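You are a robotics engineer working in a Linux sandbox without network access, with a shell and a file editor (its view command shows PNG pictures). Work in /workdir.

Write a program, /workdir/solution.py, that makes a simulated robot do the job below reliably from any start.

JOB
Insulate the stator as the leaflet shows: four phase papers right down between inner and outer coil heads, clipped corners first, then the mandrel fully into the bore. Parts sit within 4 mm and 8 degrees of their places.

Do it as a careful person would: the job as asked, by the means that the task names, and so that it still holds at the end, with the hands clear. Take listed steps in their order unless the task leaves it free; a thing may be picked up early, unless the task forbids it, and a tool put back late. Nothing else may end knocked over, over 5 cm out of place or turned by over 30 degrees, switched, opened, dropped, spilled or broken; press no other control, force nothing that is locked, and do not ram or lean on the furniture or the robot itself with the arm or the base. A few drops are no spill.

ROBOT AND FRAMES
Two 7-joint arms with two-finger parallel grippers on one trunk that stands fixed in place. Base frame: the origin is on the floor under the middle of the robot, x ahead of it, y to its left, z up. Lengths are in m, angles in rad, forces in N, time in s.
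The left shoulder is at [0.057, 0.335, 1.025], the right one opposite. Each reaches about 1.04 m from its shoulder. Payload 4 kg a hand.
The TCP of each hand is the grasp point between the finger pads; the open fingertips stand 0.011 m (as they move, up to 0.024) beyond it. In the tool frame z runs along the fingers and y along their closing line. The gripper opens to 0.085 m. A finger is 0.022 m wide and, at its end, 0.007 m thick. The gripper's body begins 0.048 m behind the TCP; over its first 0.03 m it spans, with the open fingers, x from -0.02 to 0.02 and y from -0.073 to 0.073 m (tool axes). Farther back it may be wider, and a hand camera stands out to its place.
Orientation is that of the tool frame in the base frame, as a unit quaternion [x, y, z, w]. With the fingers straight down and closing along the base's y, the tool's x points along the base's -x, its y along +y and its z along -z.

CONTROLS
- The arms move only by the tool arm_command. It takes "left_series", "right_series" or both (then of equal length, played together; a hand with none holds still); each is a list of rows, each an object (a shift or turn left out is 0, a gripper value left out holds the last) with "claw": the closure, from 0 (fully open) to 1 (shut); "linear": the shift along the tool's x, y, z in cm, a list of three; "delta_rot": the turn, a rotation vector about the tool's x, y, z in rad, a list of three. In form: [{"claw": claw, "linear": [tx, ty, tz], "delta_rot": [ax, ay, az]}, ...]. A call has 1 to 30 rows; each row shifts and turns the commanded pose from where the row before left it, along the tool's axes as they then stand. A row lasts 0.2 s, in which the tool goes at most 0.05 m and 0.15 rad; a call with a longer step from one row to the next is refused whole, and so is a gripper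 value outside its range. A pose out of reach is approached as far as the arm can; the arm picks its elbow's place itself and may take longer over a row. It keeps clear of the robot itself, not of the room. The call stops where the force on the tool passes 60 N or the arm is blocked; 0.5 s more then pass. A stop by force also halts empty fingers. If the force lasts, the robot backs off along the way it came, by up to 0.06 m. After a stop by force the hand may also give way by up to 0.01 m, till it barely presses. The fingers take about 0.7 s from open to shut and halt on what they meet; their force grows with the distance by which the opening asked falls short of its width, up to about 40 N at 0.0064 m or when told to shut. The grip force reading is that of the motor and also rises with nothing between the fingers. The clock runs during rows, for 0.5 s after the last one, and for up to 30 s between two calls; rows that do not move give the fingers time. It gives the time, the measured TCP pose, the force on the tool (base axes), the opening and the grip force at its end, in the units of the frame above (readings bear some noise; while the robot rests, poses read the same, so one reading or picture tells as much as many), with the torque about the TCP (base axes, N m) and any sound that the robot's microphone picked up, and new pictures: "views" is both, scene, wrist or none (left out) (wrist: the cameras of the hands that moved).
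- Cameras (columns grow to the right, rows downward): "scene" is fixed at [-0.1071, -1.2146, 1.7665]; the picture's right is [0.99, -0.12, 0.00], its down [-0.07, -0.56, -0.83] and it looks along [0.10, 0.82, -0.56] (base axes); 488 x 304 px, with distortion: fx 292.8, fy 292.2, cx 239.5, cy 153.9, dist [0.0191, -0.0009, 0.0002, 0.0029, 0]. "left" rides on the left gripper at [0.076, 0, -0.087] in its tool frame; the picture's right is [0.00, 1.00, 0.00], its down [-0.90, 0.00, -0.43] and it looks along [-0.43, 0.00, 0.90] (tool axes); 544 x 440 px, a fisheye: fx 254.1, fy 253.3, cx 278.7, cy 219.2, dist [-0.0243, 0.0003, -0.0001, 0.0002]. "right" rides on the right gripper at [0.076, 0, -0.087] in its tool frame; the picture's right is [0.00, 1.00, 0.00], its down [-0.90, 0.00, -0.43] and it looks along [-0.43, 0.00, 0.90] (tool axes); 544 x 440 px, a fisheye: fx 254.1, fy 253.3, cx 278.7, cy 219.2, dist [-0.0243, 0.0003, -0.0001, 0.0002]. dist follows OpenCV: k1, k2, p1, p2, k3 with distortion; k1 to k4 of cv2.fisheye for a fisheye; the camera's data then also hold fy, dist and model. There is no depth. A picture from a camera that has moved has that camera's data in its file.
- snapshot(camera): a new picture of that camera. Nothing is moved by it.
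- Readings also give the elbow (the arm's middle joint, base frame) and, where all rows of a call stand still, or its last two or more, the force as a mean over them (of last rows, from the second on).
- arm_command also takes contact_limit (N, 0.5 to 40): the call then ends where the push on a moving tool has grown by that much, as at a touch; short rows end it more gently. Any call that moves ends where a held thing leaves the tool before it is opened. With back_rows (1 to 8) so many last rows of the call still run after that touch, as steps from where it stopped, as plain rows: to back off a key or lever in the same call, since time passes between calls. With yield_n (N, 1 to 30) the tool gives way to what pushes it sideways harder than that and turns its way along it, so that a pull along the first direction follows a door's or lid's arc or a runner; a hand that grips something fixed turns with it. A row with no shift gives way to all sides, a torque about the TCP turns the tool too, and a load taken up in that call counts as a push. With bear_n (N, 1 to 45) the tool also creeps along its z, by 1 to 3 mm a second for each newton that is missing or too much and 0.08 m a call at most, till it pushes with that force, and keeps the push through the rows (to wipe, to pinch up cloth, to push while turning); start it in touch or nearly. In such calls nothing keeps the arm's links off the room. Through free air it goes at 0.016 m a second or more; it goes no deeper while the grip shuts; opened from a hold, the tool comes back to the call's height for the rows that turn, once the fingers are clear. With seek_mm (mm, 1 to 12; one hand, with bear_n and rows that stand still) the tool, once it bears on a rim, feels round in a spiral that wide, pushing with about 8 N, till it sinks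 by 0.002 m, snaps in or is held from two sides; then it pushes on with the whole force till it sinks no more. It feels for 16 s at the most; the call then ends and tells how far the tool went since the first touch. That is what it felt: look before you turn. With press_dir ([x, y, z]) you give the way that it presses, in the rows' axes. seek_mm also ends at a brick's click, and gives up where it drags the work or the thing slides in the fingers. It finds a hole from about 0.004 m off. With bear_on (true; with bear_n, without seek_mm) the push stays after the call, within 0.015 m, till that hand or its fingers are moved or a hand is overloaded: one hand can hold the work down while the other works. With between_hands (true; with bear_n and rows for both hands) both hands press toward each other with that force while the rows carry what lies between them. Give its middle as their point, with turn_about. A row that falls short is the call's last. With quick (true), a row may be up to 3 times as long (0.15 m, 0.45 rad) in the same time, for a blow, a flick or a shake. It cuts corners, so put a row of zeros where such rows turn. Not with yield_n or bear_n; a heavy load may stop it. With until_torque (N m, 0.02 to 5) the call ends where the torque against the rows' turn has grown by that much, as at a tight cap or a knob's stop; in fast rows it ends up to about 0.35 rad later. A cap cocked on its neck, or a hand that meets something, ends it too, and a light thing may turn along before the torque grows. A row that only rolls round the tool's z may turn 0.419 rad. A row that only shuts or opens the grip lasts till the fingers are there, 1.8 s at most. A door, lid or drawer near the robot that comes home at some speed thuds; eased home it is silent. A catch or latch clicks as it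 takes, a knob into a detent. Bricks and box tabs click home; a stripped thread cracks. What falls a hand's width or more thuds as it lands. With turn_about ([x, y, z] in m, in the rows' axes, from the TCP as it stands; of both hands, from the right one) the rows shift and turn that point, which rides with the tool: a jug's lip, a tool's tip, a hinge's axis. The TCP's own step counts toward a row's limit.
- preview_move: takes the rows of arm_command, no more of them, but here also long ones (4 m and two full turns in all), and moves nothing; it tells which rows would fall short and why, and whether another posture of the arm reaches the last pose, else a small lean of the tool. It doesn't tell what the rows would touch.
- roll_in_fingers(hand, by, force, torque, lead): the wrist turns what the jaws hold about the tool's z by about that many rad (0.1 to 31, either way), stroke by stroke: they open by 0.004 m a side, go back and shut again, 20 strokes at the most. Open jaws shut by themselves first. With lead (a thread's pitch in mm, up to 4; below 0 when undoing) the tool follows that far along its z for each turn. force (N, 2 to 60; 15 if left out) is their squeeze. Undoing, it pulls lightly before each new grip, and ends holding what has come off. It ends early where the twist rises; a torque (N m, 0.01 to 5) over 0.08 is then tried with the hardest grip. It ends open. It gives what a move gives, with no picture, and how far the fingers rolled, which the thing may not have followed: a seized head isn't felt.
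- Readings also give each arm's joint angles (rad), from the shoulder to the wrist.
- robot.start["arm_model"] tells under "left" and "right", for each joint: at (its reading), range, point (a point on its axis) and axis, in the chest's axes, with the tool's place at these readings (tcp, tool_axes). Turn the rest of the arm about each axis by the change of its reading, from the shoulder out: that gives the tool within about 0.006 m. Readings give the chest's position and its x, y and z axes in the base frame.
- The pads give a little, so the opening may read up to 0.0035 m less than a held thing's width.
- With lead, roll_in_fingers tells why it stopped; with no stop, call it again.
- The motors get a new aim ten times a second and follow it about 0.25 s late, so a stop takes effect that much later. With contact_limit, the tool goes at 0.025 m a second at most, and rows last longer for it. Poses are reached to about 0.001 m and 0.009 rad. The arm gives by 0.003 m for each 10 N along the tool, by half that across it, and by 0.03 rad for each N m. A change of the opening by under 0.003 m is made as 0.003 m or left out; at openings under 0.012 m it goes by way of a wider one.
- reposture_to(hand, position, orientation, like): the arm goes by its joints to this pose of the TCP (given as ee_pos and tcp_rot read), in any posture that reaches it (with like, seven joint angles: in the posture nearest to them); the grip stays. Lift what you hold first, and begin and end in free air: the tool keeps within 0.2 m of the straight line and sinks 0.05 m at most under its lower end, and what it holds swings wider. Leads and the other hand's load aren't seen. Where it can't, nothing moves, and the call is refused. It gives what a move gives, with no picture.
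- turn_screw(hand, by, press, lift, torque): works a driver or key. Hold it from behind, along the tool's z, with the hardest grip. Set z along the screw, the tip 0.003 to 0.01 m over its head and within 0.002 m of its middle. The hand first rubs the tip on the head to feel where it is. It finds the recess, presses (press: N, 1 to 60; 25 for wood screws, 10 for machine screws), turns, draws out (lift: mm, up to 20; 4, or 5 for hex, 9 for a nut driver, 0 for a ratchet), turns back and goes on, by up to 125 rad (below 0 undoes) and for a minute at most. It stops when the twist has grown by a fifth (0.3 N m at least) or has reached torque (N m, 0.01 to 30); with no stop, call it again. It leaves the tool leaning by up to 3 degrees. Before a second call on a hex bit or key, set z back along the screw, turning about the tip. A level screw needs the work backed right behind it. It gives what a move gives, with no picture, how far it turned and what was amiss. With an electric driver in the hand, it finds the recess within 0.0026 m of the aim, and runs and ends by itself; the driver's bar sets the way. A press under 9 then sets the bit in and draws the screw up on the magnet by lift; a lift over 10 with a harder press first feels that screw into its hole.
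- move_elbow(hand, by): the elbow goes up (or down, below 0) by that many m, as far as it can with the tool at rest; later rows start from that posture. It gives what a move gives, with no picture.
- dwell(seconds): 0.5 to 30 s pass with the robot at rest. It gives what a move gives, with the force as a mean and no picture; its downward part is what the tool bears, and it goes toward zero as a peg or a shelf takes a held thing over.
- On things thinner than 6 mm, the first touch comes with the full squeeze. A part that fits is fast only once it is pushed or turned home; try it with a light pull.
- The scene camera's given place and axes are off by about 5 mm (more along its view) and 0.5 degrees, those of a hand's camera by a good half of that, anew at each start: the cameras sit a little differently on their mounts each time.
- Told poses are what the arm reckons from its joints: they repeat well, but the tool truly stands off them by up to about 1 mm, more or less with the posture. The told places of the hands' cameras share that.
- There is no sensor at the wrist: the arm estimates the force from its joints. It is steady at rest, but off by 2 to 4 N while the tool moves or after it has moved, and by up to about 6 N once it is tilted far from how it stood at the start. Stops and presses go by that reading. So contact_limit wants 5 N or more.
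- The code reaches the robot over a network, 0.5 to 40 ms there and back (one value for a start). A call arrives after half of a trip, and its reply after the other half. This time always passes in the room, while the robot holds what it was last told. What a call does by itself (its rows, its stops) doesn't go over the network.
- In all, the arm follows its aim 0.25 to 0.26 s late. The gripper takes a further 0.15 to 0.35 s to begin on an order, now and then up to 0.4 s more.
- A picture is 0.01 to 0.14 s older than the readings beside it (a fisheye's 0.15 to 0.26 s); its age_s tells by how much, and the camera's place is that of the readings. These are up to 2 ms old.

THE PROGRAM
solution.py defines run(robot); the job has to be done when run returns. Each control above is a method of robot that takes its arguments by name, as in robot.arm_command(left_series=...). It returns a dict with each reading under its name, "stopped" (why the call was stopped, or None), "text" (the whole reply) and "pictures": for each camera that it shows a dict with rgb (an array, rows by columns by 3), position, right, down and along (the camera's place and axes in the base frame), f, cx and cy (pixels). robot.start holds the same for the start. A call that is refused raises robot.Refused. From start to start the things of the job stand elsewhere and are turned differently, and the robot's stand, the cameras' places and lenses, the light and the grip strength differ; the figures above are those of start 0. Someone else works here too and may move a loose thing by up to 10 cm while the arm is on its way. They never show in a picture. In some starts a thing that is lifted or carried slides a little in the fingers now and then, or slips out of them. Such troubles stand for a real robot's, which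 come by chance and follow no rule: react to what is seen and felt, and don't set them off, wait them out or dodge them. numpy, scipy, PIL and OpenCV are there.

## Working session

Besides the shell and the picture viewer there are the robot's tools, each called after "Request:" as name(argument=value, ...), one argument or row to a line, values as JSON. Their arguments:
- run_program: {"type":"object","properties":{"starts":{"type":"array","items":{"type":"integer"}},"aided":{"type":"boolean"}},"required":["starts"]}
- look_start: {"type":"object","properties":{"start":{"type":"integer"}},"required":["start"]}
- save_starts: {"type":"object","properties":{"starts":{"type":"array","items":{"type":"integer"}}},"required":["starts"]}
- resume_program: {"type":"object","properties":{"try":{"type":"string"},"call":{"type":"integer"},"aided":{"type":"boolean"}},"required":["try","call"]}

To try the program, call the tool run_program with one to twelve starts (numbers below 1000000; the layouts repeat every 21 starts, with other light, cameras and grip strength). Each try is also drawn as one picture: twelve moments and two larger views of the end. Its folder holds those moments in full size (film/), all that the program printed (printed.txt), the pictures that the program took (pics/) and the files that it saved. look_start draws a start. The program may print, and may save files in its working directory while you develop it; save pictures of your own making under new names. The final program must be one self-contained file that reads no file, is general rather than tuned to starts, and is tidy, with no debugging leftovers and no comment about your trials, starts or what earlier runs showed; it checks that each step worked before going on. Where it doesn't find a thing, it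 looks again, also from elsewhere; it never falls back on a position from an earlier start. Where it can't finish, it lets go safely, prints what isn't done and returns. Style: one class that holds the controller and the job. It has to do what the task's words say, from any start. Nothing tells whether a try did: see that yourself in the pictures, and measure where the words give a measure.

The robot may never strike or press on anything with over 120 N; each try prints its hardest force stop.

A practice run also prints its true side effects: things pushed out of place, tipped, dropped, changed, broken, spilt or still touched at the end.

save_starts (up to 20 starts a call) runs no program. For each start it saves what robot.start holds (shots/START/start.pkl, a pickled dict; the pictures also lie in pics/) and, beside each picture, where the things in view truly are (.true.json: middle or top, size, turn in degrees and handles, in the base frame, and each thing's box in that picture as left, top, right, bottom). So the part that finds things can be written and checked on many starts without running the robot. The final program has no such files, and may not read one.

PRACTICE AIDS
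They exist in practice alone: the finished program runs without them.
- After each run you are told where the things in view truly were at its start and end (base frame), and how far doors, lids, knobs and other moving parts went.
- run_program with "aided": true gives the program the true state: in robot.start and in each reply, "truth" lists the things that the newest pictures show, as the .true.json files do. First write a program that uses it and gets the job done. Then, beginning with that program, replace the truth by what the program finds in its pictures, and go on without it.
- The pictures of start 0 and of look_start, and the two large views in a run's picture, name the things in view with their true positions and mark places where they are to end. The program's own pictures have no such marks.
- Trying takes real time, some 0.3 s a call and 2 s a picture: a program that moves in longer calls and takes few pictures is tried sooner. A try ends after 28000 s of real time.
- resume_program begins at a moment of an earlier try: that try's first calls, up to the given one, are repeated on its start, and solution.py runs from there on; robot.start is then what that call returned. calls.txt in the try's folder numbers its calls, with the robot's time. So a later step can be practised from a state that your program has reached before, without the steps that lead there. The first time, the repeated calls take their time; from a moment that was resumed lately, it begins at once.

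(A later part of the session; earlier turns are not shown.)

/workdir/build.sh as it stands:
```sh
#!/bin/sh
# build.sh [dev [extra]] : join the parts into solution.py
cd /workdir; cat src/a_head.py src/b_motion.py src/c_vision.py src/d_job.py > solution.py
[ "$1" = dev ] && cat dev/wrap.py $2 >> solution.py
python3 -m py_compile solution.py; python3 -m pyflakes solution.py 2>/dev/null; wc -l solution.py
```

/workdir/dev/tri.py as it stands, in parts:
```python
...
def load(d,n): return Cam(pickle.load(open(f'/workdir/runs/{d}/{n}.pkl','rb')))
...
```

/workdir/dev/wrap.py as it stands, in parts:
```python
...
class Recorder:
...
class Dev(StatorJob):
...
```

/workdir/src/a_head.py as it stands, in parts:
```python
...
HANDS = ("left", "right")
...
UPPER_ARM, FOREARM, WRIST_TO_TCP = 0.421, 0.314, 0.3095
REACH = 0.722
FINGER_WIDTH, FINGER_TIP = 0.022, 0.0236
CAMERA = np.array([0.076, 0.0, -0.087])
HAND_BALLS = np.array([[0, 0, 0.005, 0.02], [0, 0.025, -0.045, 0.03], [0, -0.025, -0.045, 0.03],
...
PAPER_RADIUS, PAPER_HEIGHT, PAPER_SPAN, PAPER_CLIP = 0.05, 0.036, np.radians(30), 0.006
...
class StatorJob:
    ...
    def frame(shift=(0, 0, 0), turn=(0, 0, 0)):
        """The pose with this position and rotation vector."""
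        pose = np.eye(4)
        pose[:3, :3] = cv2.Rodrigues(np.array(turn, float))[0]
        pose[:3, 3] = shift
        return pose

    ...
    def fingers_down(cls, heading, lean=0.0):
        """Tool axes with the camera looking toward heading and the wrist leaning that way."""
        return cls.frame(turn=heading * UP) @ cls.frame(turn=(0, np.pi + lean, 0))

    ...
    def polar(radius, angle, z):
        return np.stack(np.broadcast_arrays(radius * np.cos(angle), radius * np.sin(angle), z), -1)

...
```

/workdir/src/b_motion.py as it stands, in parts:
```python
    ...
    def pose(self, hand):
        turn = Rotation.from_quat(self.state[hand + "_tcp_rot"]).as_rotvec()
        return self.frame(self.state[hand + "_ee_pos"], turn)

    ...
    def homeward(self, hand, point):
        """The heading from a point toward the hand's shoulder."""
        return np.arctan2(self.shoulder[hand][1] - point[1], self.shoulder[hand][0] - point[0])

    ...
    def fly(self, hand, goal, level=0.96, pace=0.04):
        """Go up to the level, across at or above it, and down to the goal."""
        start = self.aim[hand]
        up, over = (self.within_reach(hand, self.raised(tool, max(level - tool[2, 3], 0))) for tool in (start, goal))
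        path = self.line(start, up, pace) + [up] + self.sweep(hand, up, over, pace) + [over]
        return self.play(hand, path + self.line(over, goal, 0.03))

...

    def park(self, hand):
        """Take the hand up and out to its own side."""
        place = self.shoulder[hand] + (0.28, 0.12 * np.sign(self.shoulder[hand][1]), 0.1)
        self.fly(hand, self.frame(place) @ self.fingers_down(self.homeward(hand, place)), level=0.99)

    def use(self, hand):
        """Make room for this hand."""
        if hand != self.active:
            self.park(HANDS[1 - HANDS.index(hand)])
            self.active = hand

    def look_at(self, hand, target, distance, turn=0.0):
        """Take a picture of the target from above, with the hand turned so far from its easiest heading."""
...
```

```bash
cd /workdir && python3 - <<'E'
import pickle,glob,numpy as np
for i in range(21):
    s=pickle.load(open(f'shots/{i}/start.pkl','rb'))
    print(i,np.round(s['left_ee_pos'],2),np.round(s['left_joint angles'],1),np.round(s['right_ee_pos'],2),np.round(s['right_joint angles'],1))
E
for d in runs/011* runs/012* runs/013*; do echo "== $d"; awk '/shut/{f=1; print "   "$0} f&&/match curved|match mandrel/{print substr($0,1,170); f=0} /left the tool/{print substr($0,1,60)" LOST"}' $d/log.txt | grep -v shut | sed -E 's/match curved \[[^]]*\]//' ; done
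```

```text
0 [0.4  0.23 1.11] [-0.6  0.2 -1.   1.5  0.2  1.5  2.7] [ 0.36 -0.11  1.14] [ 0.5  0.1 -0.1  1.4  0.   1.6  2.5]
1 [0.41 0.2  1.12] [ 0.1  0.2 -0.4  1.4  0.1  1.5  2.7] [ 0.43 -0.16  1.13] [-0.   0.3 -0.6  1.3  0.1  1.6  2.6]
2 [0.41 0.21 1.14] [-0.2  0.2 -0.6  1.4  0.1  1.6  2.7] [ 0.44 -0.12  1.12] [ 0.1  0.3 -0.5  1.3  0.2  1.6  2.5]
3 [0.46 0.28 1.04] [-0.2  0.3 -0.5  1.6  0.1  1.3  2.9] [ 0.37 -0.08  1.14] [ 0.7  0.2 -0.   1.3  0.   1.6  2.5]
4 [0.43 0.33 1.11] [ 1.   0.3  1.4  1.5 -0.3  1.6 -2.7] [ 0.45 -0.08  1.06] [ 0.4  0.4 -0.3  1.3  0.1  1.4  2.5]
5 [0.5  0.38 1.04] [ 0.6  0.5  1.2  1.5 -0.4  1.4 -2.6] [ 0.45 -0.11  1.13] [ 0.3  0.4 -0.4  1.2  0.1  1.6  2.5]
6 [0.47 0.27 1.06] [-0.5  0.4 -0.9  1.5  0.3  1.4  2.7] [ 0.52 -0.16  1.04] [-0.   0.5 -0.7  1.3  0.3  1.4  2.5]
7 [0.52 0.17 1.04] [-0.1  0.5 -0.7  1.3  0.3  1.4  2.5] [ 0.39 -0.25  1.13] [-0.9  0.3 -1.5  1.5  0.3  1.6  2.5]
8 [0.49 0.24 1.04] [-0.1  0.4 -0.5  1.5  0.2  1.3  2.8] [ 0.45 -0.11  1.13] [ 0.3  0.4 -0.4  1.2  0.1  1.6  2.5]
9 [0.44 0.14 1.11] [ 0.1  0.3 -0.5  1.3  0.2  1.6  2.5] [ 0.49 -0.24  1.06] [-0.5  0.5 -1.1  1.4  0.5  1.5  2.5]
10 [0.42 0.19 1.12] [-0.5  0.4 -1.2  1.4  0.3  1.6  2.4] [ 0.44 -0.15  1.12] [-0.   0.3 -0.7  1.3  0.2  1.6  2.5]
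11 [0.45 0.3  1.08] [ 2.2 -0.7  1.5  1.6  0.6  1.6  2.4] [ 0.45 -0.1   1.11] [ 0.3  0.4 -0.4  1.2  0.1  1.6  2.5]
12 [0.47 0.28 1.04] [ 2.3 -0.7  1.5  1.6  0.7  1.6  2.3] [ 0.45 -0.09  1.04] [ 0.2  0.4 -0.5  1.4  0.2  1.4  2.4]
13 [0.4  0.23 1.1 ] [-0.   0.1 -0.3  1.6  0.   1.5  2.8] [ 0.45 -0.08  1.11] [ 0.4  0.4 -0.3  1.2  0.1  1.6  2.5]
14 [0.4  0.23 1.14] [ 0.1  0.1 -0.2  1.4  0.   1.6  2.8] [ 0.37 -0.08  1.14] [ 0.7  0.2 -0.   1.4  0.   1.6  2.5]
15 [ 0.46 -0.02  1.14] [0.7 0.6 0.  0.8 0.  1.8 2.4] [ 0.29 -0.46  1.12] [-1.  -0.1 -0.4  1.7 -0.   1.5 -2.6]
16 [0.44 0.14 1.14] [ 0.1  0.3 -0.5  1.2  0.1  1.6  2.6] [ 0.38 -0.25  1.14] [-0.9  0.4 -1.7  1.5  0.4  1.7  2.4]
17 [0.45 0.44 1.12] [ 0.3  0.2  0.7  1.4 -0.2  1.6 -2.7] [ 0.37 -0.03  1.09] [ 0.8  0.3  0.   1.3 -0.   1.5  2.4]
18 [0.47 0.27 1.07] [-0.4  0.4 -0.8  1.5  0.3  1.4  2.7] [ 0.42 -0.18  1.1 ] [-0.3  0.3 -0.9  1.5  0.2  1.5  2.5]
19 [0.41 0.22 1.09] [-0.7  0.5 -1.5  1.5  0.5  1.6  2.3] [ 0.45 -0.07  1.05] [ 0.4  0.4 -0.3  1.3  0.1  1.4  2.5]
20 [0.46 0.29 1.06] [ 2.3 -0.7  1.5  1.6  0.7  1.6  2.3] [ 0.43 -0.16  1.14] [ 0.   0.3 -0.6  1.3  0.2  1.6  2.6]
== runs/011_start0
== runs/012_start1
 36   71.7  yaw -2.1 tilt 2.1 c 163 l 0.97 moved [-0.5  0.1  2.7] [ 0.1 -1.4  2.7] TRUE-est [-0.3  0.6  3.2] -1.0 1
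 54  102.7  yaw -89.4 tilt 0.9 c 134 l 0.95 moved [ 0.9 -0.5  0.6] [-0.3 -0.3 -1.2] TRUE-est [-0.6  0.1  0. ] -90.0 1
 74  141.1  yaw -179.4 tilt 1.0 c 149 l 0.99 moved [-0.2  0.6  0.6] [-0.3  0.8 -0.7] TRUE-est [ 0.1 -0.4  1.5] 180.0 1
 94  176.1  yaw 89.4 tilt 1.2 c 146 l 0.98 moved [ 0.2 -0.   2. ] [0.2 0.9 0.5] TRUE-est [0.2 0.  0.4] 90.0 1
124  226.2 match mandrel [ 0.6683 -0.1194  0.9429] yaw -0.0 tilt 1.0 c 32 l 0.85 moved [-0.5 -0.7  2.8] [-0.1 -1.1  0. ] TRUE-est [ 0.7 -0.6  2.1] -60.0 0
== runs/012_start13
 25   47.8  yaw 0.6 tilt 0.5 c 138 l 0.96 moved [-0.2  0.3  0.6] [ 0.3  0.5 -0.8] TRUE-est [-0.4  2.   1.3] 1.0 0
 42   78.0  yaw -89.7 tilt 1.8 c 114 l 0.91 moved [2.1 0.6 0.3] [-0.4 -1.6 -0.5] TRUE-est [-1.7  0.9 -0.7] -90.0 1
 62  112.0  yaw 179.5 tilt 2.3 c 114 l 0.92 moved [ 1.5 -0.5  0.2] [ 0.6 -1.8  0.6] TRUE-est [-0.   0.6  0.5] 180.0 4
 84  142.7  yaw 90.0 tilt 1.3 c 136 l 0.99 moved [ 0.5  1.1 -0.4] [1.2 0.  0.5] TRUE-est [-1.3  1.   0.2] 91.0 1
119  201.2 match mandrel [0.7692 0.0292 0.9429] yaw 0.2 tilt 0.8 c 33 l 0.88 moved [-1.7  0.4  1.7] [ 0.  -0.6  0. ] TRUE-est [-0.2  0.8  3.1] -55.0 1
== runs/012_start15
 25   46.2  yaw -43.7 tilt 1.1 c 91 l 0.97 moved [ 1.5 -0.7  1. ] [-0.3  1.  -1.3] TRUE-est [-0.  -0.3 -0.1] -44.0 1
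 42   71.3  yaw -133.7 tilt 0.6 c 121 l 0.99 moved [ 1.5 -0.2 -0. ] [-0.1 -0.4 -1.4] TRUE-est [ 0.2 -0.5 -0.2] -132.0 1
 61  105.2  yaw 134.5 tilt 1.6 c 112 l 0.97 moved [ 1.1 -0.9  0.4] [-0.2  1.4  0.5] TRUE-est [ 0.3 -0.9  0.7] 135.0 1
 79  138.5  yaw 44.7 tilt 1.0 c 77 l 0.93 moved [-0.1  0.2  0.4] [0.4 1.2 0.4] TRUE-est [ 0.2 -0.5  0.7] 45.0 0
109  183.3 match mandrel [ 0.5629 -0.4513  0.9437] yaw 0.1 tilt 1.5 c 44 l 0.89 moved [-1.1 -0.4  2.2] [-0.1 -1.7 -0. ] TRUE-est [ 1.1 -0.7  2.3] -110.0 0
== runs/012_start2
 25   47.1  yaw -0.8 tilt 2.5 c 113 l 0.98 moved [ 0.8  1.5 -0. ] [-0.5  2.6  0.4] TRUE-est [1.7 0.9 0.2] 0.0 1
 43   77.2  yaw -89.4 tilt 1.8 c 127 l 0.97 moved [ 0.7  0.4 -1.2] [ 0.3  1.9 -0.5] TRUE-est [ 1.4 -0.4 -1.6] -90.0 1
 62  109.4  yaw -179.4 tilt 1.5 c 148 l 0.99 moved [ 1.9  0.4 -1.4] [ 0.1  1.4 -0.6] TRUE-est [ 1.7 -0.  -0.9] -180.0 1
 82  138.3  yaw 90.0 tilt 1.0 c 89 l 0.97 moved [-0.7  0.2 -1.3] [0.5 0.7 0.1] TRUE-est [1.5 0.6 0.5] 90.0 1
112  187.5 match mandrel [ 0.6186 -0.0708  0.9431] yaw -0.1 tilt 1.1 c 27 l 0.90 moved [-0.3  0.5  2.3] [-0.  -1.1  0. ] TRUE-est [0.4 0.8 2.9] -56.0 0
== runs/012_start3
 25   47.2  yaw -1.2 tilt 1.6 c 104 l 0.97 moved [1.6 1.  0.3] [-0.4  1.7  0.9] TRUE-est [ 0.3  1.2 -0.6] -1.0 1
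 44   80.6  yaw -90.2 tilt 0.9 c 100 l 0.97 moved [-0.4  0.6  0.2] [-0.4  0.7 -0.2] TRUE-est [1.  0.1 0.5] -90.0 0
 63  114.8  yaw -179.6 tilt 1.2 c 138 l 0.99 moved [ 2.2  0.6 -1.4] [-0.4  1.2 -0.2] TRUE-est [ 1.3  0.7 -1.4] -180.0 1
 83  143.5  yaw 89.8 tilt 0.9 c 114 l 0.99 moved [-0.6  0.2  0.3] [0.7 0.6 0.3] TRUE-est [0.4 0.7 0.1] 90.0 0
114  194.1 match mandrel [ 0.6699 -0.0714  0.9432] yaw -0.1 tilt 1.0 c 41 l 0.89 moved [0.2 0.2 2.6] [-0.3 -1.  -0. ] TRUE-est [0.1 0.4 1.8] -145.0 0
== runs/012_start7
 26   52.6  yaw 0.5 tilt 1.5 c 115 l 0.99 moved [ 0.4 -0.4 -0.2] [-0.6  1.5 -0.4] TRUE-est [ 0.5 -1.4 -1.4] 0.0 0
 45   81.5  yaw -90.1 tilt 0.9 c 94 l 0.97 moved [-0.8 -0.3  0. ] [-0.5  0.9 -0. ] TRUE-est [-0.4 -0.2  0.5] -90.0 0
 60  102.3 play right 5  NOT [0.566 0.069 0.831] err [ 0.3   LOST
 63  108.0  yaw 19.5 tilt 0.0 c 35 l 0.74 moved [ 4.3 -0.7  0. ] [0.  0.  0.1] TRUE-est [71.4 26.6  0. ] 20.0 0
== runs/013_start10
 25   48.6  yaw -1.3 tilt 0.3 c 150 l 0.98 moved [ 1.9 -0.9 -2.1] [-0.5  0.   0.9] TRUE-est [-1.2  0.3 -2.2] -1.0 1
 42   79.1  yaw -89.5 tilt 0.5 c 108 l 0.95 moved [ 1.5 -0.6 -1. ] [ 0.3 -0.6 -0.4] TRUE-est [-1.  -0.1 -2. ] -90.0 3
 60  109.9  yaw 179.1 tilt 1.6 c 120 l 0.98 moved [-1.2 -0.6 -1.4] [-0.8  1.5  0.6] TRUE-est [-0.3  0.4 -1. ] 179.0 1
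 76  132.9 play left 27  NOT [ 0.646 -0.026  0.931] err [  4 LOST
== runs/013_start11
 25   45.7  yaw -0.5 tilt 1.6 c 78 l 0.95 moved [-0.2  0.8 -0.8] [-1.1 -1.  -0.1] TRUE-est [ 1.4 -2.1 -0.9] 0.0 1
 47   79.8  yaw -77.5 tilt 2.5 c 53 l 0.97 moved [-0.5  0.3  2.1] [-0.2  1.7 -1. ] TRUE-est [ 1.3 -1.2  2.8] -78.0 3
== runs/013_start12
 27   44.3  yaw 1.4 tilt 4.8 c 109 l 0.90 moved [-0.4 -0.1  0.1] [-0.1  4.8 -0.9] TRUE-est [-0.9  2.8 -3.3] 1.0 8
== runs/013_start14
 26   46.5  yaw -0.0 tilt 1.7 c 81 l 0.94 moved [-0.1  0.1  0.8] [0.8 1.  0.5] TRUE-est [-0.8 -0.4  0.4] 0.0 0
 45   78.8  yaw -89.5 tilt 1.8 c 104 l 0.97 moved [ 0.2 -0.7 -1.4] [-0.6  1.7 -0.4] TRUE-est [-1.9 -0.4 -2.3] -91.0 1
 67  114.6  yaw -179.8 tilt 2.1 c 107 l 0.97 moved [-0.7  0.1 -1. ] [-1.   1.8 -0.4] TRUE-est [-0.6  0.4 -1. ] 179.0 1
 84  141.2  yaw 89.4 tilt 1.8 c 75 l 0.95 moved [ 2.2 -1.  -0.4] [0.6 1.3 0.7] TRUE-est [-0.6 -1.3 -1.3] 90.0 0
114  190.4 match mandrel [ 0.6204 -0.0693  0.9438] yaw -0.0 tilt 1.3 c 36 l 0.92 moved [-0.2 -0.   2. ] [ 0.2 -1.2 -0. ] TRUE-est [ 0.6 -0.7  2.2] -51.0 0
== runs/013_start16
 34   67.7 play left 15  NOT [ 0.761 -0.088  0.929] err [-91 LOST
== runs/013_start17
 26   54.2  yaw 1.0 tilt 2.3 c 111 l 0.96 moved [1.2 0.5 0. ] [ 0.6 -2.4 -0.1] TRUE-est [-1.   0.1  0.4] 2.0 0
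 45   87.3  yaw -89.2 tilt 1.3 c 94 l 0.96 moved [ 1.3  0.9 -0.1] [-0.4  1.  -0.8] TRUE-est [ 0.   0.8 -1.4] -89.0 0
 64  120.5  yaw -178.4 tilt 1.4 c 116 l 0.97 moved [ 2.4 -0.5 -0.9] [-0.5  1.3 -1.2] TRUE-est [-0.5  0.6 -0.7] -179.0 0
 81  147.9  yaw 90.7 tilt 2.8 c 107 l 0.97 moved [-0.6  0.7 -0. ] [ 0.6  2.6 -0.1] TRUE-est [-1.7 -0.2 -1.3] 91.0 1
114  204.0 match mandrel [0.7201 0.0801 0.9426] yaw 0.0 tilt 0.4 c 34 l 0.88 moved [-2.1  0.8  2.2] [-0.1  0.4 -0. ] TRUE-est [-0.1 -0.1  2.4] -60.0 0
== runs/013_start4
 26   53.0  yaw 0.9 tilt 0.9 c 126 l 0.95 moved [-0.7 -0.2  0.5] [ 0.1 -0.7 -0.8] TRUE-est [-0.5  1.7  1.8] 1.0 0
 46   87.4  yaw -88.9 tilt 0.7 c 103 l 0.93 moved [ 2.6  0.3 -1.3] [-0.2 -0.6 -1. ] TRUE-est [-1.   2.4 -2.9] -90.0 1
 66  121.7  yaw -179.5 tilt 0.8 c 130 l 0.97 moved [ 1.2 -1.2 -0.5] [-0.   1.  -0.6] TRUE-est [-0.8  1.2 -1.5] -180.0 1
 84  149.7  yaw 90.3 tilt 1.4 c 113 l 0.97 moved [0.  0.5 0.7] [ 0.6  1.2 -0.2] TRUE-est [-2.   1.5  1.3] 91.0 1
114  199.2 match mandrel [0.7215 0.028  0.9422] yaw -0.1 tilt 0.1 c 37 l 0.82 moved [-1.2  0.9  2.8] [-0.2  0.1 -0. ] TRUE-est [-0.5  1.   2.8] 176.0 0
== runs/013_start5
 26   55.6  yaw -0.9 tilt 1.6 c 97 l 0.97 moved [ 1.6 -0.4 -0.1] [0.3 1.4 1. ] TRUE-est [-0.2  0.8 -1.2] -1.0 0
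 45   87.5  yaw -90.7 tilt 1.2 c 95 l 0.96 moved [ 0.  -0.6 -0.3] [-1.   1.1  0.3] TRUE-est [-0.6 -0.1 -0.6] -91.0 1
 64  119.6  yaw -179.9 tilt 2.5 c 108 l 0.97 moved [-0.6 -0.4 -1.1] [-0.5  2.2 -0.3] TRUE-est [ 0.   1.  -1.3] 179.0 1
 82  147.8  yaw 89.1 tilt 1.3 c 104 l 0.97 moved [ 3.1 -0.  -1.1] [0.6 0.8 1.2] TRUE-est [-0.9 -0.3 -1.9] 89.0 1
117  207.6 match mandrel [0.6703 0.0303 0.9435] yaw 0.2 tilt 0.2 c 38 l 0.87 moved [-0.5  0.   2.1] [ 0.1 -0.1  0. ] TRUE-est [-0.3 -0.3  2.5] -39.0 0
== runs/013_start6
 25   46.2  yaw 1.1 tilt 1.7 c 98 l 0.97 moved [-1.4 -0.5  0.8] [ 0.9  1.9 -0.5] TRUE-est [0.  0.3 0.1] 1.0 1
 45   79.5  yaw -88.6 tilt 1.0 c 72 l 0.95 moved [2.  0.7 0.4] [-0.6 -0.2 -1.3] TRUE-est [-0.5  0.4  0.7] -90.0 0
 63  112.3  yaw -179.4 tilt 0.5 c 124 l 0.97 moved [ 2.1 -0.2 -2.5] [-0.2 -0.4 -0.7] TRUE-est [-0.   1.2 -2.4] 180.0 0
 80  137.1 play left 21  NOT [0.65  0.075 0.93 ] err [-25.5  LOST
== runs/013_start7
 26   52.1  yaw 0.0 tilt 2.3 c 86 l 0.96 moved [ 0.6 -0.4  0.1] [-0.6  2.5 -0.3] TRUE-est [ 0.2 -1.  -0.3] 0.0 0
 44   80.0  yaw -89.7 tilt 1.6 c 77 l 0.93 moved [ 0.4 -0.4 -1.5] [-0.3  1.7 -0.4] TRUE-est [-0.1  0.5 -2.5] -90.0 1
 64  110.6  yaw -179.7 tilt 1.1 c 127 l 0.97 moved [ 1.7  0.2 -0.8] [0.9 1.  0.1] TRUE-est [ 0.4 -1.2 -1. ] -180.0 0
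 82  141.1  yaw 90.6 tilt 1.3 c 111 l 0.97 moved [ 0.2 -0.4 -0.6] [ 0.9  0.9 -0.3] TRUE-est [ 0.2 -0.7 -0.8] 90.0 0
111  187.0 match mandrel [ 0.6695 -0.1199  0.9429] yaw -0.1 tilt 1.4 c 39 l 0.93 moved [ 0.2 -0.2  3. ] [-0.1 -1.4 -0. ] TRUE-est [ 0.5 -0.1  2.1] -58.0 0
== runs/013_start8
 25   47.6  yaw -0.6 tilt 3.8 c 93 l 0.91 moved [0.8 0.3 1.3] [ 0.1 -3.8  0.6] TRUE-est [0.2 1.7 1.1] 1.0 2
 42   78.3  yaw -88.4 tilt 4.1 c 69 l 0.86 moved [ 3.   0.8 -0.4] [-0.3 -3.8 -1.9] TRUE-est [-0.2  0.5 -1.4] -89.0 4
 62  109.7 play left 37  NOT [0.626 0.054 0.931] err [-43.9  LOST
== runs/013_start9
 26   52.4  yaw 0.2 tilt 1.8 c 93 l 0.97 moved [0.7 0.3 0.6] [-0.7  1.5 -0.5] TRUE-est [-0.8 -0.1  0.2] 0.0 1
 45   80.7  yaw -88.3 tilt 2.2 c 109 l 0.95 moved [ 3.7  0.4 -0.7] [-0.3 -2.  -1.7] TRUE-est [-0.8  0.6 -2.5] -89.0 2
 66  112.6  yaw 179.9 tilt 2.8 c 115 l 0.96 moved [-1.8  0.1  0.8] [0.5 2.7 0.2] TRUE-est [-0.1 -0.5  0.7] -179.0 1
 86  140.5 play right 6  NOT [0.598 0.061 0.831] err [-0.5   LOST
 89  146.2  yaw 22.4 tilt 0.0 c 12 l 0.60 moved [ 3.8 -0.3  0. ] [0.  0.  0.5] TRUE-est [106.7  46.1   0. ] 25.0 0
101  166.8  yaw 90.5 tilt 1.7 c 117 l 0.96 moved [-0.3  0.5 -1.2] [ 1.   1.2 -0.2] TRUE-est [-1.  -0.2 -0.5] 91.0 1
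140  222.1 match mandrel [ 0.6684 -0.1212  0.9408] yaw 0.3 tilt 0.7 c 48 l 0.89 moved [-1.5  0.1  4.2] [ 0.  -0.5 -0. ] TRUE-est [-0.4  0.2  2.2] -78.0 0awk: fatal: cannot open file `runs/011_start0/log.txt' for reading: No such file or directory
```

```bash
cd /workdir && ls runs/013_start10 runs/013_start10/film; cat runs/013_start10/calls.txt | tail -5; cat shots/10/pics/*scene*.true.json | head -80
```

```text
runs/013_start10:
calls.txt
film
film.png
log.txt
pics
printed.txt
record.pkl
solution.py

runs/013_start10/film:
00_0s.png
01_14s.png
02_28s.png
03_42s.png
04_54s.png
05_66s.png
06_71s.png
07_84s.png
08_95s.png
09_107s.png
10_124s.png
11_138s.png
73 128.4 s arm_command
74 129.9 s arm_command
75 131.5 s arm_command
76 132.9 s arm_command
77 138.2 s arm_command
{"time_s": 0.0, "things": [{"name": "curved phase paper", "centre": [0.529, 0.184, 0.77], "size": [0.008, 0.051, 0.036], "yaw": -19.0, "tilt": 0, "foot_top_z": [0.752, 0.788]}, {"name": "curved phase paper", "centre": [0.567, 0.171, 0.77], "size": [0.008, 0.051, 0.036], "yaw": -19.0, "tilt": 0, "foot_top_z": [0.752, 0.788]}, {"name": "curved phase paper", "centre": [0.604, 0.158, 0.77], "size": [0.008, 0.051, 0.036], "yaw": -19.0, "tilt": 0, "foot_top_z": [0.752, 0.788]}, {"name": "curved phase paper", "centre": [0.642, 0.145, 0.77], "size": [0.008, 0.051, 0.036], "yaw": -19.0, "tilt": 0, "foot_top_z": [0.752, 0.788]}, {"name": "short stepped mandrel", "centre": [0.768, -0.296, 0.793], "size": [0.092, 0.092, 0.107], "yaw": 38.0, "tilt": 0, "foot_top_z": [0.74, 0.847], "box": [368, 193, 394, 220]}, {"name": "phase paper holder", "centre": [0.584, 0.165, 0.752], "size": [0.164, 0.08, 0.024], "yaw": -19.0, "tilt": 0, "foot_top_z": [0.74, 0.764], "box": [303, 143, 336, 158]}]}
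```

View /workdir/runs/013_start10/film.png

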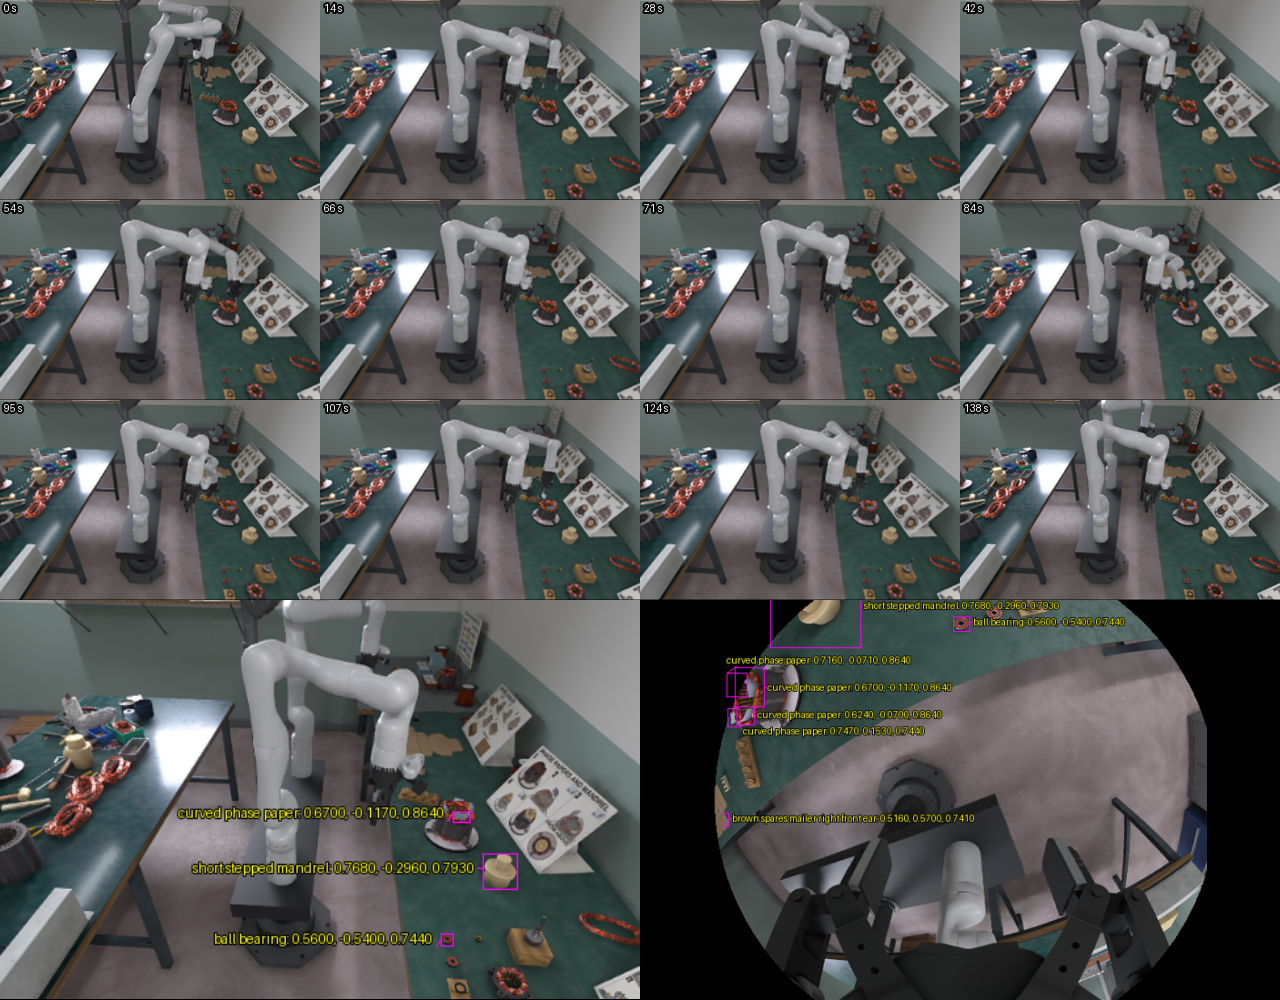

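View /workdir/runs/013_start8/film.png

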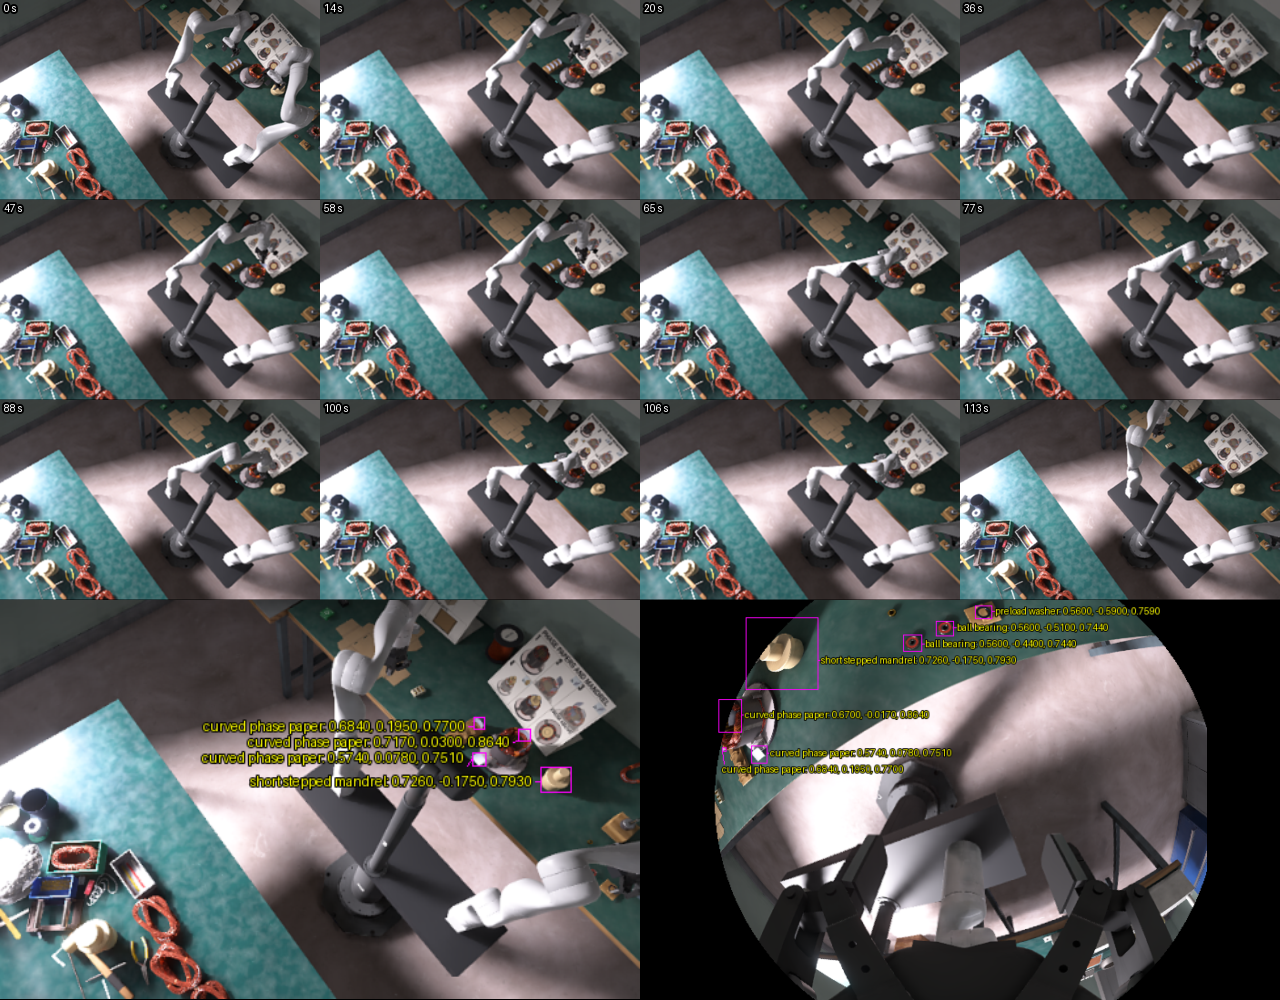

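```bash
cd /workdir && python3 - <<'E'
import re
s=open('src/b_motion.py').read()
old=s[s.index('    def park(self, hand):'):s.index('    def use(self, hand):')]
new='''    def park(self, hand):
        """Take the hand up and out to its own side, with the elbow up and no joint near its limit."""
        place = self.shoulder[hand] + (0.28, 0.12 * np.sign(self.shoulder[hand][1]), 0.1)
        tool = self.frame(place) @ self.fingers_down(self.homeward(hand, place))
        self.fly(hand, tool, level=0.99)
        if np.max(np.abs(np.subtract(self.state[hand + "_joint angles"], EASY_JOINTS))) > 1:
            self.state = self.robot.reposture_to(hand=hand, position=place.tolist(), like=EASY_JOINTS,
                                                 orientation=Rotation.from_matrix(tool[:3, :3]).as_quat().tolist())
            self.aim[hand] = self.pose(hand)

'''
s=s.replace(old,new); open('src/b_motion.py','w').write(s)
s=open('src/a_head.py').read()
s=s.replace('REACH = 0.722\n','REACH = 0.722\nEASY_JOINTS = [0.0, 0.0, 0.0, 1.6, 0.0, 1.5, 0.0]\n'); open('src/a_head.py','w').write(s)
E
cat > dev/x_post.py <<'E'

def run(robot):
    rec = Recorder(robot); job = Dev(rec); job.fits = []
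    for hand in HANDS:
        job.park(hand)
        print(hand, job.state['time_s'], job.state[hand + '_joint angles'], job.state[hand + '_ee_pos'], job.state['stopped'], job.state['text'][:200])
        job.look_at(hand, np.array([0.67, 0, 0.866]), 0.21, 1.1)
        print(hand, job.state['time_s'], job.state[hand + '_joint angles'], job.state[hand + '_ee_pos'], job.state['stopped'])
        job.park(hand)
        print(hand, job.state['time_s'], job.state[hand + '_joint angles'], job.state[hand + '_ee_pos'], job.state['stopped'])
    print([l[0] for l in rec.log])
E
./build.sh dev dev/x_post.py
```

```text
989 solution.py
```

Request:
run_program(
  starts=[11,19],
  aided=true,
)

```text
start 11: the program ran to its end; ended at 46 s after 15 calls; force stops 0; side effects: none; picture: runs/014_start11/film.png
truly, at the start (base frame, m): curved phase paper middle [0.576, 0.229, 0.77], turned 11.0 degrees; curved phase paper middle [0.615, 0.236, 0.77], turned 11.0 degrees; curved phase paper middle [0.654, 0.244, 0.77], turned 11.0 degrees; curved phase paper middle [0.694, 0.251, 0.77], turned 11.0 degrees; short stepped mandrel middle [0.612, -0.114, 0.793], turned -101.0 degrees; phase paper holder middle [0.633, 0.24, 0.752], turned 11.0 degrees; cream terminal board middle [0.66, 0.53, 0.751], turned -10.0 degrees
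truly, at the end (base frame, m): curved phase paper middle [0.576, 0.229, 0.77], turned 11.0 degrees; curved phase paper middle [0.615, 0.236, 0.77], turned 11.0 degrees; curved phase paper middle [0.654, 0.244, 0.77], turned 11.0 degrees; curved phase paper middle [0.694, 0.251, 0.77], turned 11.0 degrees; short stepped mandrel middle [0.612, -0.114, 0.793], turned -101.0 degrees
left 13.7 [-0.138, -0.024, 0.255, 1.632, 0.002, 1.534, -0.014] [0.3441, 0.4468, 1.1244] None time_s: 13.7
left_ee_pos: [0.3441, 0.4468, 1.1244]
left_tcp_rot: [0.98, 0.201, 0.0, 0.003]
left_ft_force: [0.1, 0.0, -1.0]
left_moment: [0.0, 0.0, -0.11]
left_width: 0.0852
left_grasp_force: 0.1
left_
left 27.4 [0.745, 0.862, -0.065, 0.86, 0.401, 1.372, -1.459] [0.5979, -0.0486, 0.9607] None
left 31.7 [-0.188, -0.026, 0.195, 1.63, 0.01, 1.534, -0.023] [0.3434, 0.4467, 1.1255] None
right 33.2 [-0.216, -0.019, 0.204, 1.627, 0.0, 1.534, 0.016] [0.3422, -0.455, 1.1247] None time_s: 33.2
left_ee_pos: [0.3434, 0.4466, 1.1255]
left_tcp_rot: [0.979, 0.202, 0.001, -0.003]
left_ft_force: [-0.3, 0.0, 0.5]
left_mean force: [-0.33, 0.07, 0.53]
left_moment: [-0.05, -0.1, -0.01]
le
right 40.9 [0.037, 0.887, -0.33, 0.913, -0.18, 1.283, 1.405] [0.6729, -0.0958, 0.9527] None
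right 46.0 [-0.213, -0.023, 0.202, 1.63, 0.007, 1.532, 0.01] [0.3409, -0.455, 1.1244] None
['start', 'arm_command', 'arm_command', 'reposture_to', 'arm_command', 'arm_command', 'arm_command', 'dwell', 'snapshot', 'arm_command', 'arm_command', 'arm_command', 'arm_command', 'dwell', 'snapshot', 'arm_command']

start 19: the program ran to its end; ended at 44 s after 15 calls; force stops 0; side effects: none; picture: runs/014_start19/film.png
truly, at the start (base frame, m): curved phase paper middle [0.637, 0.209, 0.77], turned -4.0 degrees; curved phase paper middle [0.677, 0.206, 0.77], turned -4.0 degrees; curved phase paper middle [0.717, 0.204, 0.77], turned -4.0 degrees; curved phase paper middle [0.756, 0.201, 0.77], turned -4.0 degrees; short stepped mandrel middle [0.598, -0.183, 0.793], turned -110.0 degrees
truly, at the end (base frame, m): curved phase paper middle [0.637, 0.209, 0.77], turned -4.0 degrees; curved phase paper middle [0.677, 0.206, 0.77], turned -4.0 degrees; curved phase paper middle [0.717, 0.204, 0.77], turned -4.0 degrees; curved phase paper middle [0.756, 0.201, 0.77], turned -4.0 degrees; short stepped mandrel middle [0.598, -0.183, 0.793], turned -110.0 degrees; ball bearing middle [0.56, -0.44, 0.744], turned -90.0 degrees; ball bearing middle [0.56, -0.51, 0.744], turned -90.0 degrees; preload washer middle [0.56, -0.59, 0.759], turned -90.0 degrees
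left 12.2 [-0.389, -0.028, 0.035, 1.634, 0.002, 1.534, 0.021] [0.3365, 0.4543, 1.1249] None time_s: 12.2
left_ee_pos: [0.3365, 0.4543, 1.1249]
left_tcp_rot: [0.98, 0.201, 0.001, 0.0]
left_ft_force: [0.4, -1.0, 1.6]
left_moment: [0.11, -0.04, 0.05]
left_width: 0.0853
left_grasp_force: 0.0
lef
left 25.9 [0.723, 0.869, -0.25, 0.927, 0.641, 1.367, -1.621] [0.5914, -0.0541, 0.9544] None
left 30.2 [-0.347, -0.026, 0.077, 1.635, 0.0, 1.534, 0.021] [0.3374, 0.4543, 1.1239] None
right 31.7 [-0.106, -0.021, 0.307, 1.63, 0.007, 1.534, 0.003] [0.3423, -0.4549, 1.1242] None time_s: 31.7
left_ee_pos: [0.3373, 0.4544, 1.1239]
left_tcp_rot: [0.98, 0.201, 0.0, 0.001]
left_ft_force: [-0.2, 0.1, -0.7]
left_mean force: [-0.21, 0.13, -0.71]
left_moment: [-0.02, -0.16, 0.07]
left
right 39.4 [0.087, 0.867, -0.201, 0.918, -0.29, 1.295, 1.461] [0.6725, -0.0938, 0.9557] None
right 44.5 [-0.122, -0.021, 0.293, 1.627, 0.003, 1.538, 0.012] [0.342, -0.4545, 1.1245] None
['start', 'arm_command', 'arm_command', 'reposture_to', 'arm_command', 'arm_command', 'arm_command', 'dwell', 'snapshot', 'arm_command', 'arm_command', 'arm_command', 'arm_command', 'dwell', 'snapshot', 'arm_command']
```

```bash
cd /workdir && sed -i 's/(0.28, 0.12 \* np.sign/(0.33, 0.12 * np.sign/' src/b_motion.py && cat > dev/x_deep.py <<'E'

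def paper_grip(self, side, lean, along):
    depth = 0.021
    before = min(FINGER_WIDTH * np.cos(lean), depth / np.tan(lean))
    after = min(depth * np.tan(lean), (PAPER_SPAN - along) * PAPER_RADIUS)
    angle = side * (along + (after - before) / 2 / PAPER_RADIUS)
    heading = angle + side * np.pi / 2
    radius = PAPER_RADIUS - (before + after) ** 2 / (16 * PAPER_RADIUS)
    corner = self.polar(radius, angle, PAPER_HEIGHT - depth) + self.polar((before - after) / 2, heading, 0)
    return self.frame(corner) @ self.fingers_down(heading, lean) @ self.frame((FINGER_WIDTH / 2, 0, -FINGER_TIP))

def grip_choices(self):
    for hand, side, lean, along in itertools.product(HANDS, (1, -1), range(5, 51, 5), (10,)):
        cost = ((lean - 18) / 20) ** 2 + 2 * (hand != self.active)
        yield cost, hand, self.paper_grip(side, np.radians(lean), np.radians(along))
Dev.paper_grip = paper_grip; Dev.grip_choices = grip_choices
E
./build.sh dev dev/x_deep.py
```

```text
994 solution.py
```

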